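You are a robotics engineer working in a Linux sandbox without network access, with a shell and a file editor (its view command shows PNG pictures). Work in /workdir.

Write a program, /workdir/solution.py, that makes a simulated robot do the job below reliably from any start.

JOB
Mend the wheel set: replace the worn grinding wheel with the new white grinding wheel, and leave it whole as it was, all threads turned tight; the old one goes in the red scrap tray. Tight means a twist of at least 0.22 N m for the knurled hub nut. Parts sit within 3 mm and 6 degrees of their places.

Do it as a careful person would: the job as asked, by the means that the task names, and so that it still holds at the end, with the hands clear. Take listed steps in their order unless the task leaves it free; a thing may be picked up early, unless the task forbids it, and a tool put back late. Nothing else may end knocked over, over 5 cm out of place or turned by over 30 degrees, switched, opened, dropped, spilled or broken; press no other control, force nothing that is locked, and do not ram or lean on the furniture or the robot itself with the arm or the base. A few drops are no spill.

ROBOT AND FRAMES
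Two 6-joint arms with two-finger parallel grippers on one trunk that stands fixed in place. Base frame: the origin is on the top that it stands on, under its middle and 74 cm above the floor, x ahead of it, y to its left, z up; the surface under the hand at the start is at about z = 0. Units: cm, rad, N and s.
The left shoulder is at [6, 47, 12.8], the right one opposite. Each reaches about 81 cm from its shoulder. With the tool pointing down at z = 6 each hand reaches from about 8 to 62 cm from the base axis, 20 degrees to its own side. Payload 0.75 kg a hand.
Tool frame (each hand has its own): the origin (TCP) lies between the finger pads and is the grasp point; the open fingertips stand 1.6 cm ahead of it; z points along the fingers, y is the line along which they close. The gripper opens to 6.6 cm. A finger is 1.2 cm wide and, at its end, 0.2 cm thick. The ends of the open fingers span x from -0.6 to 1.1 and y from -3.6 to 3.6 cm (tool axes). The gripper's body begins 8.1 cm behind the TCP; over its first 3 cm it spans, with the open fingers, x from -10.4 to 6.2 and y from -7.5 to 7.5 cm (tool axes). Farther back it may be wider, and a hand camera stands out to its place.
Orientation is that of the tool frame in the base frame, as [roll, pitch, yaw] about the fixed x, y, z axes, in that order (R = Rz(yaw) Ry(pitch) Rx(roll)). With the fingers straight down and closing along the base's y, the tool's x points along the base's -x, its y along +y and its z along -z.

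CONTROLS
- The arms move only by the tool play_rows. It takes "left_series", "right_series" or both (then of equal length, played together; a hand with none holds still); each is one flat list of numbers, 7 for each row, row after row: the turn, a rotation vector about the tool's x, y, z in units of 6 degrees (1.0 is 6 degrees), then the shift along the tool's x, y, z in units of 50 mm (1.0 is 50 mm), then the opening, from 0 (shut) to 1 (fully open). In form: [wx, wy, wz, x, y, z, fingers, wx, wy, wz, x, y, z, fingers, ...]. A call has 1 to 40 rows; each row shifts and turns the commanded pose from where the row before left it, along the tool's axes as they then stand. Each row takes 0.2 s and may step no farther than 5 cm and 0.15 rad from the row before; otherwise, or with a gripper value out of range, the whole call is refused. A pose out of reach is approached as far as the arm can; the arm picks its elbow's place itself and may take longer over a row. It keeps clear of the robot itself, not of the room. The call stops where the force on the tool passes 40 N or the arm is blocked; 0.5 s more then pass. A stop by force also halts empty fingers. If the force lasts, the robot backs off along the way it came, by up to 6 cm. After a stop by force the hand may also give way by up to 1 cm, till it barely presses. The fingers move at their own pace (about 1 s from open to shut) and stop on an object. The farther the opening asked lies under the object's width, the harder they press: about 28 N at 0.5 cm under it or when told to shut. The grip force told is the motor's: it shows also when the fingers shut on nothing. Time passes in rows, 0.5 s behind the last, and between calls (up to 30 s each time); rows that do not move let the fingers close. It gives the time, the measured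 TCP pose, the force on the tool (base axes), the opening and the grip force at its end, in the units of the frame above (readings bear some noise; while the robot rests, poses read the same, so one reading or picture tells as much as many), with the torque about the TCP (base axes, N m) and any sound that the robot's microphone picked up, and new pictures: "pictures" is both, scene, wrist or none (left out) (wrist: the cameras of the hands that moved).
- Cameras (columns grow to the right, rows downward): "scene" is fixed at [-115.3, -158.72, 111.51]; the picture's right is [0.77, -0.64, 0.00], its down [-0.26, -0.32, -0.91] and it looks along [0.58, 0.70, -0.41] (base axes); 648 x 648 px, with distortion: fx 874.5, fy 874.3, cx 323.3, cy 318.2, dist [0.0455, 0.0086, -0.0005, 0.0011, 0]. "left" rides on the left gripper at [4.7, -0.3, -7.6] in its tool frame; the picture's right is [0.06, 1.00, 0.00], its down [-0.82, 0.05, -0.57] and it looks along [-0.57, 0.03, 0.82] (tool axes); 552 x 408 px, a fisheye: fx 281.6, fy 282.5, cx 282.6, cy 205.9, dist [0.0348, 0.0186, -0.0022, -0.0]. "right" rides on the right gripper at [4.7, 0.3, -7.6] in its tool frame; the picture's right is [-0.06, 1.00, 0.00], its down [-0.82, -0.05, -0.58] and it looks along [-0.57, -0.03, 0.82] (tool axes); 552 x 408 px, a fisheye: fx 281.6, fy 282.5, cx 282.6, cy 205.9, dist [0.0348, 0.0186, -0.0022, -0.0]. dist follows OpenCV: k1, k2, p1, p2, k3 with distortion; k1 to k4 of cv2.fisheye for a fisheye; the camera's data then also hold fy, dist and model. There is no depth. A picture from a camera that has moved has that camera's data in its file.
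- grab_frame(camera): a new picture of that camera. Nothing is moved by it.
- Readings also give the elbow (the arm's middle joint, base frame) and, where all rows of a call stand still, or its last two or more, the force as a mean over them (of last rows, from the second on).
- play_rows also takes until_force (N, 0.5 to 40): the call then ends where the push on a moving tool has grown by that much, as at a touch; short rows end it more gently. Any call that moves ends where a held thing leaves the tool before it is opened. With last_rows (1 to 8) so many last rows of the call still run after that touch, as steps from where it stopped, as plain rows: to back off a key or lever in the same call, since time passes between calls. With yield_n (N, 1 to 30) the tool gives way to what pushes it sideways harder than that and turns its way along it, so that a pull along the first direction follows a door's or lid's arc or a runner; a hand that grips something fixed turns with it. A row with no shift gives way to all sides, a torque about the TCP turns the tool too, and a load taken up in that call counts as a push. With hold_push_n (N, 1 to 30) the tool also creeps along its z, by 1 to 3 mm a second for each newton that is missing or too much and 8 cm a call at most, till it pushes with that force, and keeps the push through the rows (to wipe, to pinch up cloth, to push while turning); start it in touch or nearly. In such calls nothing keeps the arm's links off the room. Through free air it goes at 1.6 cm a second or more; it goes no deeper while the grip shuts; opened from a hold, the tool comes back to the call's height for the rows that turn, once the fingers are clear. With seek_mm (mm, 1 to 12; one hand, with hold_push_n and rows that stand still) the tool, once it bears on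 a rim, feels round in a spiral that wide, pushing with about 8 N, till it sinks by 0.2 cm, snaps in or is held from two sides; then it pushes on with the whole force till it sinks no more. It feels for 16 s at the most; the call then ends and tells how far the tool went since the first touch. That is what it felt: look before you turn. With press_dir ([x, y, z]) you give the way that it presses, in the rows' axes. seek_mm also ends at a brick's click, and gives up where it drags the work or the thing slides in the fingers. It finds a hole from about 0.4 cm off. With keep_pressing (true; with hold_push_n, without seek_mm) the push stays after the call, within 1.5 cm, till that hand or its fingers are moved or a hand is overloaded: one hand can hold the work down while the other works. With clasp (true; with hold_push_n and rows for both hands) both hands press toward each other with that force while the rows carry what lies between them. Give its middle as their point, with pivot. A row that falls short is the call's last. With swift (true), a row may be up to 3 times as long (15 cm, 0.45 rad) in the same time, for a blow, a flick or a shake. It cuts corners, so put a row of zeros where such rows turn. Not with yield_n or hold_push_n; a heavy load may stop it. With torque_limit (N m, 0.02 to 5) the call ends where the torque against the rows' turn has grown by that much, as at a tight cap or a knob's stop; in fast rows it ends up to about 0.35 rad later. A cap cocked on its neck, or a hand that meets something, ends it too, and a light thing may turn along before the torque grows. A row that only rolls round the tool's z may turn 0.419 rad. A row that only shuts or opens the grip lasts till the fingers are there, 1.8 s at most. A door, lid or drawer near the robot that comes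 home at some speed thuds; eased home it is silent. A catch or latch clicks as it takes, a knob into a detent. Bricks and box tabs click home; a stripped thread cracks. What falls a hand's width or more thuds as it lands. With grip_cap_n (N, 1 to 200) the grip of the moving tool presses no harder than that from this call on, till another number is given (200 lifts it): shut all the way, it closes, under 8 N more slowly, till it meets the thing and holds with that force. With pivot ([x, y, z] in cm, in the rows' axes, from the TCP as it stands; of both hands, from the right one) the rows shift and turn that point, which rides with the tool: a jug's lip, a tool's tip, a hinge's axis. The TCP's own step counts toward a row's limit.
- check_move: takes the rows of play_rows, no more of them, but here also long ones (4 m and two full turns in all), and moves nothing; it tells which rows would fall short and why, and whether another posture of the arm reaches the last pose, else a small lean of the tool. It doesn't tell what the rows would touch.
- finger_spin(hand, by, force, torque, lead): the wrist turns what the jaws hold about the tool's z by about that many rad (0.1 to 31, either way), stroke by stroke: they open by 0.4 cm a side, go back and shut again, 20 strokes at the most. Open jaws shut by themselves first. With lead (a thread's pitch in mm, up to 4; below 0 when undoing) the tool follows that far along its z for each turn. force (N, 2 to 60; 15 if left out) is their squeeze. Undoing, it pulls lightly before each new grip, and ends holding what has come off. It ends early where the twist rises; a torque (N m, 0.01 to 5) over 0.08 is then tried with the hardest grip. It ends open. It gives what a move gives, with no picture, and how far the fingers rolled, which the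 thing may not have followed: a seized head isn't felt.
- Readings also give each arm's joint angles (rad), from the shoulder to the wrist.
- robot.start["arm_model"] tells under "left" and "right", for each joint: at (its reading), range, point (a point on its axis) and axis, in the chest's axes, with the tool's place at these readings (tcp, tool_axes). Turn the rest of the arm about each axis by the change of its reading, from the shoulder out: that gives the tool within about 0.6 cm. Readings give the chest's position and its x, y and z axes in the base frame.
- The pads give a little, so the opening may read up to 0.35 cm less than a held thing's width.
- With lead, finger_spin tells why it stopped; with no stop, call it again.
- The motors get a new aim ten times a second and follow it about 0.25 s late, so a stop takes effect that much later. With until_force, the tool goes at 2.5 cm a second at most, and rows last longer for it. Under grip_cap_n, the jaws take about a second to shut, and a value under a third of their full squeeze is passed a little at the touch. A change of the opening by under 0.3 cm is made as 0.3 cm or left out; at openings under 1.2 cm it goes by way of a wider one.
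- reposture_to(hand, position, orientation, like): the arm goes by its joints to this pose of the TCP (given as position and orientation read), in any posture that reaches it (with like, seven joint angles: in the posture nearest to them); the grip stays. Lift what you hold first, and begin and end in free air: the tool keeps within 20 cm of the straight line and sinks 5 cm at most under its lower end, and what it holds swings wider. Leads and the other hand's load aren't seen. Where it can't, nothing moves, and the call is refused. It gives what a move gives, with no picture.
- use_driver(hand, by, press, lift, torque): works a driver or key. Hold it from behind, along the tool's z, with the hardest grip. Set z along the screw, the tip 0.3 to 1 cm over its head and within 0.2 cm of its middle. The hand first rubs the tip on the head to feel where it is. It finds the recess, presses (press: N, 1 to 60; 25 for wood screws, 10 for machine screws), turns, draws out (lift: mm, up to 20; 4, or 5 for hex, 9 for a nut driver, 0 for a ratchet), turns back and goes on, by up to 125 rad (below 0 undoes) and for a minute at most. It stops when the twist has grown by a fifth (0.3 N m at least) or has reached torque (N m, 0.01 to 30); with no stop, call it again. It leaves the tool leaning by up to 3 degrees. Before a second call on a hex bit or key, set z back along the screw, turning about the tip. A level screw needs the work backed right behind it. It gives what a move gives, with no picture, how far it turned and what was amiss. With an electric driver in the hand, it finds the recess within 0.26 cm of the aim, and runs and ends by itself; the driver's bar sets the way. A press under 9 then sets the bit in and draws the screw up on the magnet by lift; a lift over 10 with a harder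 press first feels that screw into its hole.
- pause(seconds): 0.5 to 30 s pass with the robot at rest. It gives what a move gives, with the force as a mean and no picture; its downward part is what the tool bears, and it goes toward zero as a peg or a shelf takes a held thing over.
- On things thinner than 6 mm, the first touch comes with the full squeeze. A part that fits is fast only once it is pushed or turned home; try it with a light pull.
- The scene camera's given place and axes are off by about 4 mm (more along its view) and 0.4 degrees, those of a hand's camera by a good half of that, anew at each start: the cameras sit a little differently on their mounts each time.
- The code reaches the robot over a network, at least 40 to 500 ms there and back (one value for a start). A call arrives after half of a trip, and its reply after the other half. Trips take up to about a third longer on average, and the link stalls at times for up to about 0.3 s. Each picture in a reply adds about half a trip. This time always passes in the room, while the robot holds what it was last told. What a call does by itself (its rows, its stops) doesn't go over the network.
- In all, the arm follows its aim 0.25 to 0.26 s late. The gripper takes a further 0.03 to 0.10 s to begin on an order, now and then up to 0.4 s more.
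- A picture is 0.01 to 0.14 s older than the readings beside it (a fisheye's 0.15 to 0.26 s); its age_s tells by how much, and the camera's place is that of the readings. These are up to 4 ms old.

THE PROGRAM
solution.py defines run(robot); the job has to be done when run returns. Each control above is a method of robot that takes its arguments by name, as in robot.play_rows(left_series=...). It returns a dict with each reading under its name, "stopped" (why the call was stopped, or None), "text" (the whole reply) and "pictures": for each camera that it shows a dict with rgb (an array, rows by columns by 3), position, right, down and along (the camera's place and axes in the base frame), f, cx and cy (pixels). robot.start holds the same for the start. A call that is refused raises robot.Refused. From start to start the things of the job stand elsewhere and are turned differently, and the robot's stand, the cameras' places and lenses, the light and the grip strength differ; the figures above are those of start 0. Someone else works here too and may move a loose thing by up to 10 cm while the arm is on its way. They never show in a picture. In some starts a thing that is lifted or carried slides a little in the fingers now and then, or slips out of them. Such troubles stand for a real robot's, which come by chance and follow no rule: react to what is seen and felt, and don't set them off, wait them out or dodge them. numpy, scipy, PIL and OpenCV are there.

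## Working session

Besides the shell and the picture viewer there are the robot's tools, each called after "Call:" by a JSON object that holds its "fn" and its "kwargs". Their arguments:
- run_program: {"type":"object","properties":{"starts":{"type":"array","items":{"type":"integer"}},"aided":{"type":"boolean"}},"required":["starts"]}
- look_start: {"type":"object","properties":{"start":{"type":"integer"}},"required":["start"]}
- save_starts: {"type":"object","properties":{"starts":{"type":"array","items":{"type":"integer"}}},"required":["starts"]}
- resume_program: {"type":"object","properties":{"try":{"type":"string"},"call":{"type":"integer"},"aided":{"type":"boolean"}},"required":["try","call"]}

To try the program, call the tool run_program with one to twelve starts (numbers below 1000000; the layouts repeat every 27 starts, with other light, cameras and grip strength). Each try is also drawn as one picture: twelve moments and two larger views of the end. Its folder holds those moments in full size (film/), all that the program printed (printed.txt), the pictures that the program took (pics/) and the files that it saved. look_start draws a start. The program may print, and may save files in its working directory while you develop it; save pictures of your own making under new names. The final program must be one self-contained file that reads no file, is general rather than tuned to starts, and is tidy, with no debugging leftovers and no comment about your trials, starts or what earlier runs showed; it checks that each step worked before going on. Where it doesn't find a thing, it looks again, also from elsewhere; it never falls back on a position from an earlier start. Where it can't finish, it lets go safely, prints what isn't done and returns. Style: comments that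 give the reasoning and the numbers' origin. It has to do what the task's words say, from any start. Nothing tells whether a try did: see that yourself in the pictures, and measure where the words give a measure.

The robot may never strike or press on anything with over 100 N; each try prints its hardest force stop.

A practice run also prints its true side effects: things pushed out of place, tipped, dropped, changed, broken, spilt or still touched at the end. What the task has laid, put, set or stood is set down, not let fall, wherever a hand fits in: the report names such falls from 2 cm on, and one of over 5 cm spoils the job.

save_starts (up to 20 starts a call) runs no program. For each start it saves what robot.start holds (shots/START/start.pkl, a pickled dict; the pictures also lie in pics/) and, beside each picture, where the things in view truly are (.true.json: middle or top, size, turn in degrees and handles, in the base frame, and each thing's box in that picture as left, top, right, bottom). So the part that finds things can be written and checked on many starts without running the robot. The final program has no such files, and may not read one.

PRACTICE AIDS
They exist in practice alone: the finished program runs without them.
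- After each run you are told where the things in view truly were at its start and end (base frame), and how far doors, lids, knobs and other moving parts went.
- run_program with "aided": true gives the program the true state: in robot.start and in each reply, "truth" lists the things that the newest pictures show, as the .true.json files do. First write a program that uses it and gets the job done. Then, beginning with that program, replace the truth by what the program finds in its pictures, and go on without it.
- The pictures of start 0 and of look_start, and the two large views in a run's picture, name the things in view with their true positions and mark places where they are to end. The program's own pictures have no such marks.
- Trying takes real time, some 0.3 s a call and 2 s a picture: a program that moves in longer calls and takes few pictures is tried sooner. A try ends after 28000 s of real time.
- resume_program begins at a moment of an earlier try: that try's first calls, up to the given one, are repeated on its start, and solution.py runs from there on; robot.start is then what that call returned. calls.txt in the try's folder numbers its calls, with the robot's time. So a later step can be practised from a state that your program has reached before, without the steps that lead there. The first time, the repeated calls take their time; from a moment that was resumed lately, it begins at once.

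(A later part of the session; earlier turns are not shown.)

Call:
{"fn": "run_program", "kwargs": {"starts": [1,4,6,7], "aided": true}}

```text
start 1: the program ran to its end; ended at 697 s after 354 calls; force stops 0; side effects: none; picture: runs/025_start1/film.png
truly, at the start (base frame, cm): white grinding wheel middle [30.0, -16.8, 4.1], turned 140.0 degrees; pink grinding wheel middle [12.0, 2.5, 11.4], turned 90.0 degrees; steel flange middle [12.0, 2.5, 12.8], turned 90.0 degrees; brass thrust collar middle [12.0, 2.5, 14.4], turned 90.0 degrees; knurled hub nut middle [12.0, 2.5, 16.2], turned 90.0 degrees; worn grinding wheel middle [12.0, 2.5, 7.6], turned 90.0 degrees; scrap top [23.3, 24.1, 0.4], turned 102.0 degrees; wheel rest middle [30.0, -16.8, 2.3], turned 115.0 degrees; red scrap tray middle [23.3, 24.1, 1.5], turned 102.0 degrees; wheel rest middle [11.0, -28.5, 2.3], turned 90.0 degrees; wheel rest middle [-3.0, -13.5, 2.3], turned 90.0 degrees
truly, at the end (base frame, cm): white grinding wheel middle [30.0, -17.1, 4.1], turned 138.0 degrees; green wheel spacer middle [-1.9, 12.5, 1.3], turned 87.0 degrees; pink grinding wheel middle [11.2, -28.8, 4.1], turned 76.0 degrees; steel flange middle [9.9, -13.4, 0.8], turned 149.0 degrees; brass thrust collar middle [6.0, 16.3, 0.8], turned 45.0 degrees; knurled hub nut middle [17.9, -11.4, 1.0], turned -148.0 degrees; worn grinding wheel middle [25.8, 26.0, 1.1], turned 107.0 degrees; scrap top [23.3, 24.1, 0.4], turned 102.0 degrees; wheel rest middle [30.0, -16.8, 2.3], turned 114.0 degrees; wheel rest middle [11.0, -28.5, 2.3], turned 90.0 degrees; red scrap tray middle [23.3, 24.1, 1.5], turned 102.0 degrees; wheel rest middle [-3.0, -13.5, 2.3], turned 90.0 degrees

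start 4: the program ran to its end; ended at 1055 s after 750 calls; force stops 0; side effects: none; picture: runs/025_start4/film.png
truly, at the start (base frame, cm): white grinding wheel middle [6.4, 20.6, 4.1], turned -95.0 degrees; pink grinding wheel middle [13.0, 2.5, 11.4], turned -90.0 degrees; steel flange middle [13.0, 2.5, 12.8], turned -90.0 degrees; brass thrust collar middle [13.0, 2.5, 14.4], turned -90.0 degrees; knurled hub nut middle [13.0, 2.5, 16.2], turned -90.0 degrees; worn grinding wheel middle [13.0, 2.5, 7.6], turned -90.0 degrees; scrap top [22.2, -24.9, 0.4], turned -78.0 degrees; leaflet middle [48.9, -5.3, 13.3], turned -83.0 degrees; wheel rest middle [28.0, 18.5, 2.3], turned -90.0 degrees; red scrap tray middle [22.2, -24.9, 1.5], turned -78.0 degrees; wheel rest middle [6.4, 20.6, 2.3], turned -120.0 degrees; wheel rest middle [14.0, 33.5, 2.3], turned -90.0 degrees
truly, at the end (base frame, cm): white grinding wheel middle [13.0, 2.5, 7.6], turned -113.0 degrees; green wheel spacer middle [13.0, 2.5, 9.5], turned -150.0 degrees; pink grinding wheel middle [13.0, 2.5, 11.4], turned -105.0 degrees; steel flange middle [13.0, 2.5, 12.8], turned -60.0 degrees; brass thrust collar middle [13.0, 2.5, 14.4], turned -147.0 degrees; knurled hub nut middle [13.0, 2.5, 16.2], turned 85.0 degrees; worn grinding wheel middle [21.1, -24.8, 1.1], turned -155.0 degrees; scrap top [22.2, -24.9, 0.4], turned -78.0 degrees; safety goggles middle [53.0, -41.5, 3.7], turned -110.0 degrees; wheel rest middle [14.0, 33.5, 2.3], turned -90.0 degrees; red scrap tray middle [22.2, -24.9, 1.5], turned -78.0 degrees; work gloves middle [53.3, 45.3, 1.3], turned -78.0 degrees; wheel rest middle [28.0, 18.5, 2.3], turned -90.0 degrees

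start 6: the program ran to its end; ended at 285 s after 158 calls; force stops 0; side effects: wh flange is still touched; picture: runs/025_start6/film.png
truly, at the start (base frame, cm): white grinding wheel middle [0.8, 21.0, 4.1], turned -90.0 degrees; pink grinding wheel middle [18.0, 7.5, 11.4], turned -90.0 degrees; steel flange middle [18.0, 7.5, 12.8], turned -90.0 degrees; brass thrust collar middle [18.0, 7.5, 14.4], turned -90.0 degrees; knurled hub nut middle [18.0, 7.5, 16.2], turned -90.0 degrees; worn grinding wheel middle [18.0, 7.5, 7.6], turned -90.0 degrees; scrap top [19.8, -19.7, 0.4], turned -66.0 degrees; wheel rest middle [33.0, 23.5, 2.3], turned -90.0 degrees; wheel rest middle [19.0, 38.5, 2.3], turned -90.0 degrees; leaflet middle [54.8, 10.8, 13.3], turned -91.0 degrees; safety goggles middle [58.0, -36.5, 3.7], turned -110.0 degrees; wheel rest middle [0.8, 21.0, 2.3], turned -115.0 degrees; red scrap tray middle [19.8, -19.7, 1.5], turned -66.0 degrees
truly, at the end (base frame, cm): white grinding wheel middle [0.8, 21.0, 4.1], turned -90.0 degrees; pink grinding wheel middle [18.0, 7.5, 11.4], turned -90.0 degrees; steel flange middle [2.2, -10.6, 2.4], turned -75.0 degrees; brass thrust collar middle [33.9, 7.6, 0.8], turned -61.0 degrees; knurled hub nut middle [12.0, -6.5, 1.0], turned 75.0 degrees; worn grinding wheel middle [18.0, 7.5, 7.6], turned -90.0 degrees; scrap top [19.8, -19.7, 0.4], turned -66.0 degrees; red scrap tray middle [19.8, -19.7, 1.5], turned -66.0 degrees; wheel rest middle [0.8, 21.0, 2.3], turned -115.0 degrees; safety goggles middle [58.0, -36.5, 3.7], turned -110.0 degrees

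start 7: the program ran to its end; ended at 78 s after 49 calls; force stops 0; side effects: none; picture: runs/025_start7/film.png
truly, at the start (base frame, cm): white grinding wheel middle [-0.1, 22.8, 4.1], turned -43.0 degrees; green wheel spacer middle [18.0, 7.5, 9.5], turned -90.0 degrees; pink grinding wheel middle [18.0, 7.5, 11.4], turned -90.0 degrees; steel flange middle [18.0, 7.5, 12.8], turned -90.0 degrees; brass thrust collar middle [18.0, 7.5, 14.4], turned -90.0 degrees; knurled hub nut middle [18.0, 7.5, 16.2], turned -90.0 degrees; worn grinding wheel middle [18.0, 7.5, 7.6], turned -90.0 degrees; scrap top [18.2, -24.3, 0.4], turned -94.0 degrees; wheel rest middle [33.0, 23.5, 2.3], turned -90.0 degrees; leaflet middle [56.6, 12.1, 13.3], turned -94.0 degrees; wheel rest middle [19.0, 38.5, 2.3], turned -90.0 degrees; safety goggles middle [58.0, -36.5, 3.7], turned -110.0 degrees; red scrap tray middle [18.2, -24.3, 1.5], turned -94.0 degrees; wheel rest middle [-0.1, 22.8, 2.3], turned -68.0 degrees
truly, at the end (base frame, cm): white grinding wheel middle [-0.1, 22.8, 4.1], turned -43.0 degrees; green wheel spacer middle [18.0, 7.5, 9.5], turned -90.0 degrees; pink grinding wheel middle [18.0, 7.5, 11.4], turned -90.0 degrees; steel flange middle [18.0, 7.5, 12.8], turned -90.0 degrees; brass thrust collar middle [18.0, 7.5, 14.4], turned -90.0 degrees; knurled hub nut middle [18.0, 7.5, 16.2], turned -90.0 degrees; worn grinding wheel middle [18.0, 7.5, 7.6], turned -90.0 degrees; scrap top [18.2, -24.3, 0.4], turned -94.0 degrees; wheel rest middle [19.0, 38.5, 2.3], turned -90.0 degrees; wheel rest middle [33.0, 23.5, 2.3], turned -90.0 degrees; work gloves middle [58.3, 50.3, 1.3], turned -78.0 degrees
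```

```bash
cd /workdir; for s in 7 6; do echo == $s; cut -c1-250 runs/025_start$s/log.txt | grep -v "  roll" | tail -24; done; echo == 1;  cut -c1-200 runs/025_start1/log.txt | sed -n '/saved s06/,$p' | head -120
```

```text
== 7
#2 2s       TRUTH wheel rest [33.  23.5  2.3] -> [-0.1 22.8  2.3] 0
#4 5s   search pink wheel 1 [17.9   7.77 10.7   0.  ] 0.77
#45 77s REFUSED reposture_to it found no way there; nothing moved
#45 77s REFUSED reposture_to it found no way there; nothing moved
#45 77s REFUSED reposture_to it found no way there; nothing moved
#45 77s REFUSED reposture_to it found no way there; nothing moved
#45 77s Traceback (most recent call last):
  File "solution.py", line 1731, in run
    job.prepare()
    ~~~~~~~~~~~^^
  File "solution.py", line 1597, in prepare
    self.survey()
    ~~~~~~~~~~~^^
  File "solution.py", line 1269, in survey
    views += self.look_at(arm, self.hub.p + 9 * UP, (24, 32), room.group(self.hub), views)
             ~~~~~~~~~~~~^^^^^^^^^^^^^^^^^^^^^^^^^^^^^^^^^^^^^^^^^^^^^^^^^^^^^^^^^^^^^^^^^
  File "solution.py", line 1228, in look_at
    self.travel(arm, q[merit.argmax()])
    ~~~~~~~~~~~^^^^^^^^^^^^^^^^^^^^^^^^
  File "solution.py", line 1209, in travel
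    raise Trouble(f"no clear route for the {arm.side} arm")
<run_path>.Trouble: no clear route for the right arm

#45 77s END cpu 5.143031698 wall 52.95826554298401
== 6
#158 285s ['worn wheel [17.71  7.32  6.9 ] err [ 0.   -0.03 -0.05] tilt 0.0/0 true [18.0, 7.5, 7.6]', 'spacer [17.71  7.35  8.2 ] (no truth)', 'pink wheel [17.71  7.34 10.7 ] err [ 0.   -0.01 -0.05] tilt 0.0/0 true [18.0, 7.5, 11.4]', 'flange [  1.74
#158 285s Traceback (most recent call last):
  File "solution.py", line 1737, in run
    name,on=job.steps[0]; job.bring(job.room.named(name)[0],on); job.steps.pop(0)
                          ~~~~~~~~~^^^^^^^^^^^^^^^^^^^^^^^^^^^^
  File "solution.py", line 1618, in bring
    return self.set_down(ways[0], on, place)
           ~~~~~~~~~~~~~^^^^^^^^^^^^^^^^^^^^
  File "solution.py", line 1536, in set_down
    self.lower(way, views)
    ~~~~~~~~~~^^^^^^^^^^^^
  File "solution.py", line 1690, in g
    r=f(s,*a,**k)
  File "solution.py", line 1501, in lower
    if self.descend(way):
       ~~~~~~~~~~~~^^^^^
  File "solution.py", line 1514, in descend
    arm.settle(stops[0] + 1.6 * UP if stops else p + 1.6 * UP, R)
    ~~~~~~~~~~^^^^^^^^^^^^^^^^^^^^^^^^^^^^^^^^^^^^^^^^^^^^^^^^^^^
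  File "solution.py", line 776, in settle
    raise Mishap(f"the {self.side} hand met something")
<run_path>.Mishap: the left hand met something

#158 285s END cpu 49.464450313 wall 222.55936241149902
== 1
#270 534s saved s06
#270 534s PICK white wheel left bearing 68 roll 0 clear 2.5 [ 0.8   0.63  1.26  1.34  1.1  -0.21]
#274 542s   search white wheel 1 [ 30.05 -16.65   3.4    0.  ] 0.95
#274 542s   refind True white wheel [ 30.12 -16.51   3.4 ] err [ 0.06  0.08 -0.05] tilt 0.0/0 true [30.0, -16.8, 4.1]
#277 549s   ease left True z 6.29 lag [ 0.2  -0.05  0.16] gap 6.57 
#278 551s   ease left True z 6.29 lag [ 0.16 -0.11  0.15] gap 6.57 
#283 556s       TRUTH white grinding wheel [ 30.  -16.8   4.1] -> [ 29.9 -17.1   4.6] 13
#285 562s   ease left False z 6.30 lag [ 0.2  -0.02 -1.02] gap 1.29 true [ 17.9 -19.6   4.7] tilt 14
#286 564s   ease left True z 6.55 lag [ 0.3  -0.12  0.41] gap 1.29 true [ 18.1 -19.7   5. ] tilt 14
#287 564s       TRUTH white grinding wheel [ 30.1 -17.2   5. ] -> [ 30.1 -16.9   4.1] 0
#289 572s MISHAP the white wheel did not come up
#289 572s PICK white wheel left bearing 68 roll 0 clear 2.5 [ 0.8   0.62  1.26  1.34  1.1  -0.21]
#292 576s   search white wheel 1 [ 30.24 -16.95   3.4    0.  ] 0.94
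#292 576s   refind True white wheel [ 30.21 -16.68   3.4 ] err [ 0.05  0.01 -0.05] tilt 0.0/0 true [30.1, -16.9, 4.1]
#294 581s   ease left True z 6.18 lag [ 0.01 -0.04  0.05] gap 6.54 
#295 583s   ease left True z 6.17 lag [0.09 0.   0.04] gap 6.54 
#296 583s       TRUTH white grinding wheel [ 30.1 -16.9   4.1] -> [ 30.  -17.2   4.6] 13
#298 589s   ease left False z 6.23 lag [ 0.09  0.01 -1.09] gap 1.29 true [ 18.  -19.7   4.7] tilt 14
#299 590s   ease left True z 6.31 lag [ 0.16 -0.03  0.17] gap 1.29 true [ 18.1 -19.8   4.7] tilt 14
#300 590s       TRUTH white grinding wheel [ 30.  -17.2   4.6] -> [ 30.1 -17.    4.1] 0
#302 599s MISHAP the white wheel did not come up
#302 599s PICK white wheel left bearing 68 roll 0 clear 2.5 [ 0.8   0.63  1.25  1.34  1.1  -0.2 ]
#305 602s   search white wheel 1 [ 30.24 -16.93   3.4    0.  ] 0.93
#305 602s   refind True white wheel [ 30.25 -16.76   3.4 ] err [ 0.09  0.03 -0.05] tilt 0.0/0 true [30.1, -17.0, 4.1]
#309 610s   ease left True z 6.10 lag [-0.08 -0.08 -0.03] gap 6.61 
#310 612s   ease left True z 6.06 lag [-0.03 -0.02 -0.08] gap 6.61 
#311 612s       TRUTH white grinding wheel [ 30.1 -17.    4.1] -> [ 30.1 -17.4   4.6] 13
#313 618s   ease left False z 6.17 lag [ 0.01 -0.06 -1.15] gap 1.29 true [ 18.  -19.8   4.6] tilt 14
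#314 620s   ease left True z 6.10 lag [ 0.02 -0.11 -0.04] gap 1.29 true [ 18.  -19.9   4.6] tilt 14
#315 620s       TRUTH white grinding wheel [ 30.1 -17.4   4.6] -> [ 30.1 -17.1   4.1] 0
#317 628s MISHAP the white wheel did not come up
#317 628s PICK white wheel left bearing 68 roll 0 clear 2.5 [ 0.8   0.63  1.25  1.34  1.1  -0.2 ]
#320 632s   search white wheel 1 [ 30.19 -17.01   3.4    0.  ] 0.93
#320 632s   refind True white wheel [ 30.14 -16.86   3.4 ] err [-0.01  0.03 -0.05] tilt 0.0/0 true [30.1, -17.1, 4.1]
#326 642s   ease left True z 6.42 lag [ 0.18 -0.05  0.29] gap 6.61 
#327 644s   ease left True z 6.29 lag [ 0.17 -0.05  0.15] gap 6.61 
#330 647s       TRUTH white grinding wheel [ 30.1 -17.1   4.1] -> [ 30.  -17.4   4.6] 13
#332 653s   ease left False z 6.23 lag [ 0.03  0.16 -1.09] gap 1.29 true [ 18.  -19.8   4.6] tilt 14
#333 654s   ease left True z 6.18 lag [0.08 0.09 0.05] gap 1.29 true [ 18.  -19.9   4.6] tilt 14
#334 654s       TRUTH white grinding wheel [ 30.  -17.4   4.6] -> [ 30.1 -17.1   4.1] 0
#336 664s MISHAP the white wheel did not come up
#336 664s PICK white wheel left bearing 68 roll 0 clear 2.5 [ 0.8   0.63  1.25  1.34  1.1  -0.2 ]
#339 667s   search white wheel 1 [ 30.27 -17.01   3.4    0.  ] 0.93
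#339 667s   refind True white wheel [ 30.21 -16.82   3.4 ] err [ 0.05  0.07 -0.05] tilt 0.0/0 true [30.1, -17.1, 4.1]
#342 674s   ease left True z 6.12 lag [ 0.09 -0.03 -0.01] gap 6.61 
#343 676s   ease left True z 6.04 lag [ 0.02 -0.1  -0.1 ] gap 6.61 
#348 681s       TRUTH white grinding wheel [ 30.1 -17.1   4.1] -> [ 30.  -17.4   4.6] 15
#350 687s   ease left False z 6.45 lag [ 0.15  0.05 -0.87] gap 1.29 true [ 17.9 -19.9   4.7] tilt 16
#351 689s   ease left True z 6.40 lag [0.11 0.01 0.26] gap 1.29 true [ 17.8 -19.9   4.7] tilt 16
#352 689s       TRUTH white grinding wheel [ 30.  -17.4   4.6] -> [ 30.  -17.1   4.1] 0
#354 697s MISHAP the white wheel did not come up
#354 697s Traceback (most recent call last):
  File "solution.py", line 1737, in run
    name,on=job.steps[0]; job.bring(job.room.named(name)[0],on); job.steps.pop(0)
                          ~~~~~~~~~^^^^^^^^^^^^^^^^^^^^^^^^^^^^
  File "solution.py", line 1625, in bring
    raise Trouble("moved")
<run_path>.Trouble: moved

#354 697s END cpu 65.969234251 wall 430.4463617801666
```

```bash
cd /workdir; cut -c1-200 runs/025_start4/log.txt | sed -n '/saved s06/,$p' | grep -v search
```

```text
#268 430s saved s06
#268 430s PICK white wheel left bearing 150 roll 180 clear 2.5 [ 2.71 -0.06  2.3  -0.93  1.8   0.85]
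#273 439s   refind True white wheel [ 6.73 20.47  3.4 ] err [-0.01  0.06 -0.05] tilt 0.0/0 true [6.4, 20.6, 4.1]
#275 443s   ease left True z 6.08 lag [-0.12 -0.   -0.05] gap 6.55 
#276 444s   ease left True z 6.14 lag [-0.12  0.    0.  ] gap 6.55 
#278 445s       TRUTH white grinding wheel [ 6.4 20.6  4.1] -> [ 6.7 20.4  4.6] 14
#280 449s   ease left True z 7.35 lag [0.05 0.04 0.03] gap 1.29 true [-6.3 17.9  5.8] tilt 15
#281 451s   ease left True z 9.68 lag [ 0.08  0.07 -0.  ] gap 1.29 true [-6.3 17.9  8.2] tilt 15
#282 453s   ease left True z 13.64 lag [ 0.06 -0.04  0.01] gap 1.29 true [-6.2 17.8 12.2] tilt 14
#283 455s   ease left True z 16.52 lag [ 0.05 -0.07  0.13] gap 1.29 true [-6.2 17.8 15.1] tilt 14
#292 468s   grip [-0.08 -0.51  6.47] [-0.02 57.29  0.71] white wheel [13.82  1.77 18.66] err [0.09 0.05 0.01] tilt 0.6/0 true [13.4, 1.9, 19.3] slack [ 0.07  0.05 -0.02]
#292 468s LOWER white wheel [13.34  2.31  6.9 ] bearing 135 clear 2.1 [ 2.13 -0.03  2.33 -1.61  1.3   0.72]
#295 472s   ease left True z 16.22 lag [-0.07  0.03 -0.06] gap 1.29 true [-0.1  0.1 16.3] tilt 0
#296 474s   ease left False z 15.05 lag [-0.08 -0.01  0.52] gap 1.29 true [-0.1  0.  15.3] tilt 1
#297 476s   ease left True z 18.64 lag [-0.12 -0.12 -0.14] gap 1.29 true [-0.2 -0.1 18.7] tilt 0
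#303 481s   grip [-0.06 -0.53  6.48] [-0.11 57.29  0.55] white wheel [13.41  2.32 18.42] err [0.06 0.01 0.07] tilt 0.4/0 true [13.0, 2.5, 19.0] slack [ 0.07  0.05 -0.01]
#305 484s   ease left True z 16.29 lag [-0.06  0.06 -0.03] gap 1.29 true [-0.1  0.1 16.4] tilt 0
#306 486s   ease left False z 15.09 lag [-0.01 -0.02  0.52] gap 1.29 true [-0.1  0.  15.2] tilt 1
#307 489s   ease left True z 18.88 lag [-0.04 -0.01  0.06] gap 1.29 true [-0.1  0.  19. ] tilt 0
#309 490s   grip [-0.08 -0.5   6.47] [ 0.01 57.29  0.56] white wheel [13.28  2.3  18.44] err [ 0.04 -0.01  0.09] tilt 0.2/0 true [12.9, 2.5, 19.0] slack [ 0.08  0.05 -0.01]
#315 496s   ease left True z 16.36 lag [ 0.03 -0.03  0.08] gap 1.29 true [ 0.1 -0.3 16.4] tilt 0
#316 498s   ease left False z 15.28 lag [-0.01 -0.01  0.75] gap 1.29 true [ 0.1 -0.2 15.5] tilt 1
#317 501s   ease left True z 18.81 lag [-0.02 -0.16  0.03] gap 1.29 true [ 0.  -0.4 18.9] tilt 0
#321 504s   grip [-0.04 -0.53  6.48] [-0.05 57.29  0.58] white wheel [13.48  2.14 18.34] err [ 0.04 -0.07  0.09] tilt 0.1/0 true [13.1, 2.4, 18.9] slack [0.06 0.04 0.  ]
#324 508s   ease left True z 16.17 lag [ 0.09  0.03 -0.14] gap 1.29 true [ 0.1  0.3 16.2] tilt 0
#325 510s   ease left False z 15.12 lag [-0.02 -0.06  0.55] gap 1.29 true [ 0.   0.1 15.3] tilt 1
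#326 512s   ease left True z 18.63 lag [ 0.07 -0.06 -0.18] gap 1.29 true [ 0.1  0.1 18.7] tilt 0
#331 516s   grip [-0.04 -0.57  6.5 ] [-0.19 57.29  0.45] white wheel [13.35  2.51 18.34] err [0.   0.   0.09] tilt 0.2/0 true [13.0, 2.7, 18.9] slack [0.06 0.04 0.01]
#336 522s   ease left True z 16.30 lag [ 0.09 -0.01 -0.06] gap 1.29 true [-0.2 -0.1 16.4] tilt 0
#337 524s   ease left False z 15.14 lag [0.24 0.07 0.52] gap 1.29 true [ 0.   0.  15.3] tilt 1
#338 526s   ease left True z 18.82 lag [ 0.18 -0.1  -0.04] gap 1.29 true [ 0.  -0.4 18.8] tilt 1
#343 530s   grip [-0.05 -0.63  6.7 ] [-0.08 57.29  1.01] white wheel [13.18  1.97 18.36] err [ 0.05 -0.04  0.11] tilt 0.6/0 true [12.8, 2.2, 18.9] slack [0.07 0.04 0.01]
#349 537s   ease left True z 16.22 lag [-0.11 -0.02 -0.14] gap 1.29 true [ 0.   0.  16.3] tilt 0
#350 539s   ease left True z 14.45 lag [-0.11  0.02 -0.16] gap 1.29 true [ 0.   0.  14.5] tilt 0
#351 542s   ease left True z 9.38 lag [-0.16  0.01 -0.08] gap 1.29 true [0.  0.  9.5] tilt 0
#356 550s   refind True white wheel [13.31  2.35  6.9 ] err [-0.03  0.04 -0.05] tilt 0.0/0 true [13.0, 2.5, 7.6]
#356 550s saved s07
#356 550s PICK spacer right bearing 105 roll 0 clear 2.3 [1.35 0.1  1.92 0.04 1.13 2.6 ]
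#360 557s   refind True spacer [ 13.37 -11.73  -0.  ] err [-0.07 -0.05 -0.05] tilt 0.0/0 true [13.1, -11.5, 1.3]
#366 564s   ease right True z 3.91 lag [ 0.05 -0.08  0.01] gap 6.55 
#367 565s   ease right True z 2.63 lag [ 0.03 -0.14  0.03] gap 6.55 
#370 568s       TRUTH green wheel spacer [ 13.1 -11.5   1.3] -> [ 13.2 -11.4   2.5] 0
#370 569s   ease right True z 3.75 lag [ 0.05  0.09 -0.  ] gap 5.66 true [  0.2 -13.9   2.5] tilt 0
#371 569s       TRUTH green wheel spacer [ 13.2 -11.4   2.5] -> [ 13.2 -11.4   4.6] 0
#371 570s   ease right True z 5.91 lag [ 0.01  0.07 -0.13] gap 5.66 true [  0.2 -13.9   4.6] tilt 0
#372 572s   ease right True z 8.98 lag [ 0.01  0.06 -0.12] gap 5.66 true [  0.1 -13.9   7.7] tilt 0
#379 580s   grip [0.01 0.04 2.4 ] [ -0.   -0.  -57.3] spacer [13.4   2.32 18.66] err [0.06 0.01 0.11] tilt 0.1/0 true [13.0, 2.5, 19.8] slack [-0.01 -0.06 -0.06]
#379 580s LOWER spacer [13.34  2.31  8.2 ] bearing 105 clear 2.5 [1.41 0.52 0.88 0.04 1.75 2.66]
#385 587s   ease right True z 18.13 lag [ 0.04 -0.09 -0.12] gap 5.66 true [ 0.  -0.1 16.9] tilt 0
#386 589s   ease right True z 16.49 lag [ 0.05  0.01 -0.01] gap 5.66 true [ 0.   0.  15.2] tilt 0
#387 592s   ease right True z 10.68 lag [ 0.04 -0.01 -0.  ] gap 5.66 true [0.  0.  9.5] tilt 0
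#391 596s   refind True spacer [13.38  2.3   8.2 ] err [ 0.04 -0.02 -0.05] tilt 0.0/0 true [13.0, 2.5, 9.5]
#391 596s saved s08
#391 596s PICK pink wheel left bearing 105 roll 0 clear 2.5 [ 0.   -0.53  2.7   1.38  1.19 -0.53]
#395 603s   refind True pink wheel [28.17 18.71  3.4 ] err [-0.07 -0.   -0.05] tilt 0.0/0 true [27.9, 18.9, 4.1]
#398 608s   ease left True z 5.94 lag [-0.08 -0.05 -0.2 ] gap 6.55 
#399 610s   ease left True z 6.01 lag [-0.01 -0.03 -0.13] gap 6.55 
#404 613s       TRUTH pink grinding wheel [27.9 18.9  4.1] -> [28.  18.5  4.7] 14
#406 617s   ease left True z 7.43 lag [-0.01 -0.05  0.11] gap 1.29 true [15.  16.   5.9] tilt 15
#407 619s   ease left True z 9.68 lag [-0.23 -0.09 -0.  ] gap 1.29 true [14.8 16.   8.1] tilt 15
#408 621s   ease left True z 13.74 lag [ 0.01 -0.1   0.12] gap 1.29 true [15.1 15.9 12.2] tilt 14
#409 623s   ease left True z 16.49 lag [ 0.06 -0.14  0.11] gap 1.29 true [15.1 15.9 15. ] tilt 15
#418 636s   grip [-0.14  0.61  6.46] [  0.02 -57.29   0.68] pink wheel [13.36  1.58 18.47] err [ 0.01 -0.04  0.02] tilt 0.6/1 true [13.0, 1.8, 19.1] slack [ 0.02  0.01 -0.08]
#418 636s LOWER pink wheel [13.34  2.31 10.7 ] bearing 68 clear 2.5 [ 0.72 -0.09  2.41  1.63  1.24 -0.73]
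#421 640s   ease left True z 16.36 lag [ 0.03  0.07 -0.02] gap 1.29 true [ 0.1  0.1 16.4] tilt 0
#422 642s   ease left True z 14.68 lag [0.01 0.02 0.05] gap 1.29 true [ 0.   0.  14.8] tilt 0
#423 643s   ease left True z 11.39 lag [-0.02 -0.    0.05] gap 1.29 true [ 0.   0.  11.4] tilt 0
#428 650s   refind True pink wheel [13.35  2.35 10.7 ] err [ 0.01  0.04 -0.05] tilt 0.0/0 true [13.0, 2.5, 11.4]
#428 650s saved s09
#428 650s PICK flange right bearing 225 roll 0 clear 2.0 [1.14 0.83 0.75 0.04 1.57 0.28]
#432 656s   refind True flange [29.2   4.43 -0.  ] err [-0.04  0.02 -0.  ] tilt 0.0/0 true [28.9, 4.6, 0.8]
#434 659s   ease right True z 2.21 lag [-0.04 -0.02 -0.09] gap 6.61 
#435 660s   ease right True z 1.89 lag [-0.05  0.01 -0.01] gap 6.61 
#437 661s       TRUTH steel flange [28.8  4.5  1. ] -> [28.9  4.6  1.5] 0
#437 662s   ease right True z 2.59 lag [ 0.01 -0.04 -0.45] gap 5.68 true [15.9  2.1  1.5] tilt 0
#438 662s       TRUTH steel flange [28.9  4.6  1.5] -> [28.9  4.6  3.8] 0
#438 664s   ease right True z 4.88 lag [ 0.02 -0.03 -0.46] gap 5.68 true [15.9  2.1  3.8] tilt 0
#439 666s   ease right True z 8.09 lag [ 0.03  0.02 -0.31] gap 5.68 true [15.9  2.1  7. ] tilt 0
#446 674s   grip [0.15 0.   1.92] [  0.    0.  -57.3] flange [13.33  2.09 18.3 ] err [-0.02 -0.02 -0.  ] tilt 0.2/0 true [13.0, 2.3, 19.1] slack [ 0.03 -0.05 -0.1 ]
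#446 674s LOWER flange [13.34  2.31 12.  ] bearing 225 clear 2.5 [1.41 0.51 0.91 0.04 1.72 0.56]
#449 678s   ease right True z 17.58 lag [ 0.06 -0.01 -0.19] gap 5.68 true [ 0.1  0.  16.4] tilt 0
#450 680s   ease right True z 16.24 lag [-0.   -0.02  0.21] gap 5.68 true [ 0.   0.  15.1] tilt 1
#451 682s   ease right True z 14.34 lag [-0.01  0.    0.34] gap 5.68 true [ 0.   0.  13.2] tilt 1
#455 686s   refind True flange [13.29  2.38 12.  ] err [-0.05  0.07 -0.  ] tilt 0.0/0 true [13.0, 2.5, 12.8]
#455 686s saved s10
#455 686s PICK collar right bearing 90 roll 0 clear 2.0 [1.13 0.26 1.71 0.04 1.17 2.63]
#459 690s   refind True collar [23.32 -9.68 -0.  ] err [-0.02 -0.09 -0.05] tilt 0.0/0 true [23.0, -9.4, 0.8]
#464 696s   ease right True z 2.17 lag [-0.08  0.06 -0.03] gap 6.61 
#465 697s   ease right True z 1.84 lag [-0.08  0.1  -0.06] gap 6.61 
#469 700s       TRUTH brass thrust collar [23.  -9.4  0.8] -> [23.1 -9.4  1.9] 0
#469 702s   ease right True z 3.11 lag [-0.    0.08  0.06] gap 4.42 true [ 10.1 -11.9   1.9] tilt 0
#470 702s       TRUTH brass thrust collar [23.1 -9.4  1.9] -> [23.1 -9.4  4.2] 0
#470 703s   ease right True z 5.42 lag [-0.01  0.09  0.08] gap 4.42 true [ 10.1 -11.9   4.2] tilt 0
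#471 705s   ease right True z 8.55 lag [0.03 0.16 0.15] gap 4.42 true [ 10.1 -11.8   7.3] tilt 0
#475 710s   grip [-0.2  -0.01  2.05] [ -0.   -0.  -57.3] collar [13.38  2.35 18.17] err [ 0.03 -0.07  0.02] tilt 0.1/0 true [13.0, 2.6, 18.9] slack [-0.05 -0.07 -0.08]
#475 710s LOWER collar [13.34  2.31 13.6 ] bearing 105 clear 2.5 [1.41 0.51 0.91 0.04 1.72 2.66]
#481 717s   ease right True z 17.90 lag [ 0.14 -0.12  0.  ] gap 4.42 true [ 0.1  0.  16.6] tilt 1
#482 719s   ease right False z 16.69 lag [ 0.14 -0.14  0.55] gap 4.42 true [ 0.1  0.  15.4] tilt 0
#483 722s   ease right True z 20.35 lag [ 0.3  -0.06 -0.05] gap 4.42 true [ 0.3  0.  19.1] tilt 1
#488 726s   grip [-0.18  0.02  2.03] [ -0.   -0.  -57.3] collar [13.45  2.32 18.39] err [ 0.   -0.09  0.04] tilt 0.1/0 true [13.1, 2.6, 19.1] slack [-0.03 -0.06 -0.08]
#491 730s   ease right True z 17.92 lag [-0.06 -0.    0.04] gap 4.42 true [-0.1  0.1 16.6] tilt 0
#492 732s   ease right False z 16.69 lag [-0.05 -0.    0.56] gap 4.42 true [-0.1  0.1 15.4] tilt 0
#493 734s   ease right True z 20.40 lag [-0.24  0.06  0.02] gap 4.42 true [-0.3  0.1 19.1] tilt 0
#496 736s   grip [-0.18 -0.01  2.  ] [ -0.   -0.  -57.3] collar [13.39  2.31 18.6 ] err [ 0.05 -0.    0.05] tilt 0.2/0 true [13.0, 2.5, 19.3] slack [-0.05 -0.07 -0.07]
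#498 740s   ease right True z 17.86 lag [ 0.12 -0.12  0.  ] gap 4.42 true [ 0.2 -0.3 16.6] tilt 0
#499 741s   ease right False z 16.69 lag [0.03 0.03 0.59] gap 4.42 true [ 0.1 -0.1 15.4] tilt 0
#500 744s   ease right True z 20.34 lag [ 0.15  0.07 -0.01] gap 4.42 true [ 0.2 -0.1 19.1] tilt 0
#505 748s   grip [-0.17 -0.    2.01] [ -0.   -0.  -57.3] collar [13.35  2.12 18.3 ] err [ 0.01 -0.09  0.05] tilt 0.1/0 true [13.0, 2.4, 19.0] slack [-0.04 -0.07 -0.07]
#511 755s   ease right True z 17.56 lag [-0.05 -0.04 -0.3 ] gap 4.42 true [ 0.   0.2 16.3] tilt 1
#512 757s   ease right False z 16.63 lag [-0.07 -0.25  0.52] gap 4.42 true [ 0.   0.1 15.4] tilt 0
#513 760s   ease right True z 20.04 lag [-0.01 -0.06 -0.32] gap 4.42 true [ 0.   0.2 18.8] tilt 1
#516 761s   grip [-0.17  0.    2.05] [ -0.   -0.  -57.3] collar [13.43  2.54 18.29] err [ 0.09 -0.07 -0.06] tilt 0.4/1 true [13.0, 2.8, 19.1] slack [-0.04 -0.04 -0.08]
#519 766s   ease right True z 17.98 lag [ 0.01 -0.03  0.08] gap 4.42 true [-0.2 -0.1 16.7] tilt 1
#520 767s   ease right False z 16.73 lag [ 0.1  -0.    0.58] gap 4.42 true [-0.1 -0.1 15.4] tilt 0
#521 770s   ease right True z 20.44 lag [0.07 0.01 0.05] gap 4.42 true [-0.2 -0.1 19.2] tilt 1
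#523 771s   grip [-0.19  0.01  2.02] [ -0.   -0.  -57.3] collar [13.2   2.15 18.45] err [ 0.06 -0.06  0.  ] tilt 0.1/1 true [12.8, 2.4, 19.2] slack [-0.04 -0.06 -0.07]
#525 774s   ease right True z 17.85 lag [ 0.08 -0.03 -0.03] gap 4.42 true [ 0.3  0.  16.5] tilt 1
#526 776s   ease right False z 16.75 lag [-0.09 -0.03  0.63] gap 4.42 true [ 0.1  0.  15.4] tilt 0
#527 779s   ease right True z 20.27 lag [ 0.1  -0.03 -0.1 ] gap 4.42 true [ 0.3  0.  19. ] tilt 1
#533 784s   grip [-0.19  0.01  2.04] [ -0.   -0.  -57.3] collar [13.58  2.24 18.08] err [ 0.04 -0.07  0.03] tilt 0.1/1 true [13.2, 2.5, 18.8] slack [-0.03 -0.06 -0.09]
#539 791s   ease right False z 18.40 lag [0.   0.02 0.52] gap 4.42 true [-0.3  0.3 17.1] tilt 1
#540 793s   ease right True z 20.61 lag [-0.    0.06  0.22] gap 4.42 true [-0.2  0.3 19.3] tilt 1
#543 794s   grip [-0.2  -0.01  2.06] [ -0.   -0.  -57.3] collar [13.18  2.43 18.4 ] err [ 0.04 -0.08 -0.05] tilt 0.1/1 true [12.8, 2.7, 19.2] slack [-0.05 -0.06 -0.09]
#543 794s MISHAP the collar does not go down to its seat
#546 797s   grip [-0.16  0.02  2.01] [ -0.   -0.  -57.3] collar [13.43  1.99 18.16] err [ 0.09 -0.02  0.01] tilt 0.4/1 true [13.0, 2.2, 18.9] slack [-0.03 -0.05 -0.08]
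#546 797s LOWER collar [13.34  2.31 13.6 ] bearing 105 clear 2.5 [1.41 0.51 0.91 0.04 1.72 2.66]
#552 804s   ease right True z 18.06 lag [-0.08  0.1   0.2 ] gap 4.42 true [-0.1  0.1 16.8] tilt 1
#553 806s   ease right False z 16.64 lag [-0.01  0.01  0.53] gap 4.42 true [-0.1  0.1 15.4] tilt 0
#554 809s   ease right True z 20.28 lag [-0.08  0.09 -0.09] gap 4.42 true [-0.1  0.1 19. ] tilt 1
#557 811s   grip [-0.25 -0.    2.13] [ -0.   -0.  -57.3] collar [13.29  2.23 18.36] err [ 0.05 -0.08 -0.09] tilt 0.2/1 true [12.9, 2.5, 19.2] slack [-0.04 -0.06 -0.09]
#563 818s   ease right True z 17.99 lag [0.09 0.05 0.01] gap 4.42 true [ 0.   0.2 16.7] tilt 1
#564 820s   ease right False z 16.72 lag [ 0.12 -0.04  0.49] gap 4.42 true [ 0.1  0.1 15.4] tilt 1
#565 822s   ease right True z 20.45 lag [ 0.25  0.03 -0.03] gap 4.42 true [ 0.2  0.2 19.2] tilt 1
#568 824s   grip [-0.18  0.01  2.05] [ -0.   -0.  -57.3] collar [13.28  2.44 18.63] err [ 0.04 -0.08 -0.02] tilt 0.1/1 true [12.9, 2.7, 19.4] slack [-0.04 -0.05 -0.1 ]
#570 828s   ease right True z 18.05 lag [0.08 0.15 0.15] gap 4.42 true [ 0.1  0.  16.8] tilt 1
#571 830s   ease right False z 16.61 lag [0.01 0.14 0.45] gap 4.42 true [ 0.   0.  15.3] tilt 0
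#572 832s   ease right True z 20.41 lag [0.04 0.09 0.01] gap 4.42 true [ 0.1 -0.1 19.1] tilt 1
#575 834s   grip [-0.18 -0.02  2.01] [ -0.   -0.  -57.3] collar [13.38  2.07 18.4 ] err [ 0.04 -0.05  0.05] tilt 0.1/1 true [13.0, 2.3, 19.1] slack [-0.05 -0.07 -0.07]
#577 837s   ease right True z 17.79 lag [-0.06 -0.08 -0.06] gap 4.42 true [ 0.   0.2 16.5] tilt 1
#578 839s   ease right False z 16.84 lag [-0.12 -0.04  0.73] gap 4.42 true [-0.1  0.3 15.6] tilt 1
#579 842s   ease right True z 20.35 lag [-0.18  0.03 -0.01] gap 4.42 true [-0.1  0.3 19.1] tilt 1
#585 847s   grip [-0.21  0.02  2.08] [ -0.   -0.  -57.3] collar [13.39  2.4  18.1 ] err [ 0.05 -0.1  -0.05] tilt 0.7/2 true [13.0, 2.7, 18.9] slack [-0.03 -0.04 -0.08]
#590 853s   ease right True z 17.84 lag [ 0.04 -0.12 -0.09] gap 4.42 true [-0.2 -0.2 16.6] tilt 2
#591 854s   ease right False z 16.69 lag [ 0.11 -0.01  0.51] gap 4.42 true [-0.1  0.  15.4] tilt 1
#592 857s   ease right True z 20.26 lag [ 0.02 -0.11 -0.16] gap 4.42 true [-0.2 -0.2 19. ] tilt 1
#598 862s   grip [-0.19  0.01  2.03] [ -0.   -0.  -57.3] collar [12.94  2.19 17.94] err [ 0.01 -0.11 -0.01] tilt 0.7/2 true [12.6, 2.5, 18.7] slack [-0.03 -0.07 -0.09]
#601 866s   ease right True z 17.95 lag [ 0.07 -0.1   0.06] gap 4.42 true [ 0.3  0.  16.7] tilt 1
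#602 868s   ease right False z 16.71 lag [-0.09 -0.01  0.57] gap 4.42 true [ 0.1  0.1 15.4] tilt 1
#603 871s   ease right True z 20.39 lag [0.01 0.02 0.01] gap 4.42 true [ 0.2  0.1 19.1] tilt 1
#605 872s   grip [-0.21  0.    2.04] [ -0.   -0.  -57.3] collar [13.51  2.26 18.26] err [ 0.07 -0.06  0.01] tilt 0.1/1 true [13.1, 2.5, 19.0] slack [-0.04 -0.06 -0.07]
#611 879s   ease right True z 17.92 lag [-0.02 -0.01  0.03] gap 4.37 true [-0.2  0.2 16.5] tilt 1
#612 880s   ease right False z 16.79 lag [ 0.06 -0.03  0.65] gap 4.34 true [-0.1  0.2 15.4] tilt 3
#613 883s   ease right True z 20.44 lag [-0.04  0.12  0.05] gap 4.34 true [-0.2  0.3 19. ] tilt 4
#618 887s   grip [-0.51  0.02  2.46] [ -0.   -0.  -57.3] collar [13.26  2.21 18.01] err [ 0.12 -0.3  -0.24] tilt 0.2/3 true [12.8, 2.7, 19.0] slack [-0.04 -0.05 -0.08]
#618 887s MISHAP the collar does not go down to its seat
#622 891s   grip [-0.65  0.03  2.58] [ -0.   -0.  -57.3] collar [13.52  1.69 17.58] err [ 0.08 -0.42 -0.37] tilt 0.1/4 true [13.1, 2.3, 18.7] slack [-0.03 -0.07 -0.08]
#622 891s LOWER collar [13.34  2.31 13.6 ] bearing 105 clear 2.5 [1.41 0.51 0.91 0.04 1.72 2.66]
#624 894s   ease right True z 18.63 lag [-0.1   0.05  0.2 ] gap 4.34 true [-0.2  0.5 17.2] tilt 3
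#625 896s   ease right False z 17.40 lag [ 0.03 -0.09  0.72] gap 4.31 true [-0.1  0.2 16. ] tilt 19
#626 899s   ease right True z 20.98 lag [-0.25  0.18  0.05] gap 4.31 true [-0.4  0.5 19.6] tilt 19
#629 900s   grip [-0.35  0.08  1.79] [ -1.22   4.73 -57.09] collar [13.31  2.6  19.09] err [ 0.13 -0.01  0.33] tilt 4.9/19 true [12.9, 2.8, 19.5] slack [-0.03 -0.03 -0.08]
#635 908s   ease right True z 17.64 lag [-0.06  0.04  0.02] gap 4.31 true [-0.2  0.  16.3] tilt 21
#636 909s   ease right False z 17.17 lag [0.02 0.1  1.29] gap 4.31 true [-0.1  0.2 15.8] tilt 17
#637 912s   ease right True z 20.05 lag [ 0.08  0.06 -0.08] gap 4.31 true [-0.1  0.1 18.7] tilt 18
#640 914s   grip [-0.31 -0.02  1.79] [ -1.22   4.73 -57.09] collar [13.23  2.26 18.46] err [-0.01 -0.05  0.31] tilt 0.2/18 true [12.9, 2.5, 18.9] slack [-0.03 -0.05 -0.09]
#643 918s   ease right False z 18.55 lag [-0.21 -0.01  0.92] gap 4.28 true [-0.2 -0.2 17.2] tilt 14
#644 920s   ease right True z 20.09 lag [-0.18  0.01 -0.05] gap 4.28 true [-0.1 -0.2 18.7] tilt 16
#648 923s   grip [-0.35 -0.03  1.83] [ -4.39   1.35 -57.11] collar [13.46  2.05 18.32] err [-0.01 -0.11  0.36] tilt 4.6/15 true [13.1, 2.3, 18.7] slack [-0.04 -0.07 -0.08]
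#651 927s   ease right True z 17.74 lag [ 0.06 -0.05  0.1 ] gap 4.28 true [ 0.1  0.3 16.4] tilt 18
#652 929s   ease right False z 17.26 lag [ 0.04 -0.13  1.37] gap 4.28 true [ 0.1  0.2 15.9] tilt 17
#653 932s   ease right True z 20.12 lag [ 0.06  0.02 -0.02] gap 4.28 true [ 0.1  0.3 18.8] tilt 18
#655 933s   grip [-0.46  0.01  2.05] [ 10.26  -1.6  -56.35] collar [13.55  2.43 18.27] err [ 0.03 -0.01  0.1 ] tilt 14.9/18 true [13.1, 2.8, 18.9] slack [-0.03 -0.08 -0.08]
#657 936s   ease right True z 18.16 lag [ 0.02 -0.04  0.22] gap 4.28 true [-0.2 -0.1 16.7] tilt 4
#658 938s   ease right True z 16.55 lag [0.19 0.07 0.35] gap 4.28 true [ 0.   0.  15.1] tilt 3
#659 939s   ease right True z 15.90 lag [0.21 0.08 0.12] gap 4.28 true [ 0.   0.  14.5] tilt 3
#663 942s   refind True collar [13.36  2.34 13.6 ] err [ 0.02  0.02 -0.05] tilt 0.0/0 true [13.0, 2.5, 14.4]
#663 942s saved s11
#663 942s PICK nut right bearing 120 roll 0 clear 2.0 [1.1  0.49 1.36 0.04 1.3  2.09]
#667 946s   refind True nut [27.27 -3.7  -0.  ] err [ 0.03 -0.11 -0.  ] tilt 0.0/0 true [26.9, -3.4, 1.0]
#669 949s   ease right True z 2.66 lag [ 0.01 -0.09 -0.04] gap 6.58 
#670 950s   ease right True z 1.93 lag [ 0.03 -0.11  0.03] gap 6.58 
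#676 955s       TRUTH knurled hub nut [26.9 -3.4  1. ] -> [27.  -3.4  2. ] 0
#676 957s   ease right True z 2.79 lag [-0.03 -0.05 -0.26] gap 4.87 true [14.  -5.9  2. ] tilt 0
#677 957s       TRUTH knurled hub nut [27.  -3.4  2. ] -> [27.  -3.4  4.3] 0
#677 958s   ease right True z 5.05 lag [-0.03 -0.06 -0.29] gap 4.87 true [14.  -5.9  4.3] tilt 0
#678 960s   ease right True z 8.15 lag [-0.05  0.   -0.25] gap 4.87 true [13.9 -5.8  6.8] tilt 3
#685 968s   grip [ 0.1  -0.01  2.18] [ -0.    0.  -57.3] nut [13.45  2.4  18.25] err [ 0.   -0.02  0.25] tilt 0.3/4 true [13.1, 2.6, 19.0] slack [-0.04 -0.07 -0.08]
#685 968s LOWER nut [13.34  2.31 15.75] bearing 120 clear 2.1 [1.41 0.51 0.91 0.04 1.72 2.4 ]
#691 975s   ease right True z 18.30 lag [ 0.04 -0.04  0.29] gap 4.87 true [ 0.   0.  16.9] tilt 4
#693 979s   roll -2.85 -> -2.84 twist 0.01 lag [0.01 0.02 0.23] gap 6.16
#701 989s   roll 2.85 -> 2.83 twist 0.04 lag [0.03 0.02 0.27] gap 4.9
#703 994s   roll -2.85 -> -2.84 twist 0.03 lag [ 0.05 -0.09  0.43] gap 6.22
#711 1004s   roll 2.85 -> 2.84 twist 0.07 lag [-0.02  0.14  0.12] gap 4.9
#713 1009s   roll -2.85 -> -2.84 twist 0.02 lag [ 0.01 -0.07  0.23] gap 6.19
#719 1018s   roll 2.85 -> 2.83 twist 0.08 lag [0.03 0.04 0.03] gap 4.87
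#721 1023s   roll -2.85 -> -2.84 twist 0.02 lag [ 0.05 -0.03  0.14] gap 6.16
#729 1033s   roll 2.85 -> 2.83 twist 0.05 lag [-0.01  0.03  0.07] gap 4.96
#731 1037s   roll -2.85 -> -2.84 twist 0.04 lag [-0.   -0.01  0.26] gap 6.24
#736 1043s    play_rows stopped in row 9 (right hand): the torque grew by the amount asked; the commanded pose is now the measured one []
#736 1043s   roll 2.85 -> -0.27 twist 0.33 lag [0. 0. 0.] gap 4.87
#737 1044s   roll -0.21 -> -0.28 twist 0.38 lag [0. 0. 0.] gap 4.87
#738 1045s   roll -0.15 -> -0.22 twist 0.41 lag [-0.02  0.    0.  ] gap 4.87
#739 1045s   roll -0.09 -> -0.16 twist 0.45 lag [-0.05 -0.01 -0.  ] gap 4.87
#740 1046s   roll -0.03 -> -0.10 twist 0.42 lag [-0.08 -0.03  0.  ] gap 4.87
#741 1047s   roll 0.03 -> -0.04 twist 0.52 lag [-0.09 -0.09 -0.01] gap 4.84
#743 1050s   roll 2.39 -> 2.35 twist 0.02 lag [0.04 0.33 0.42] gap 6.55
#743 1050s SCREWED 4.02812780774527 0.52
#747 1052s   refind True nut [13.37  2.32 15.15] err [ 0.03  0.01 -0.05] tilt 0.0/0 true [13.0, 2.5, 16.2]
#748 1055s END cpu 90.418904606 wall 730.2140874862671
```

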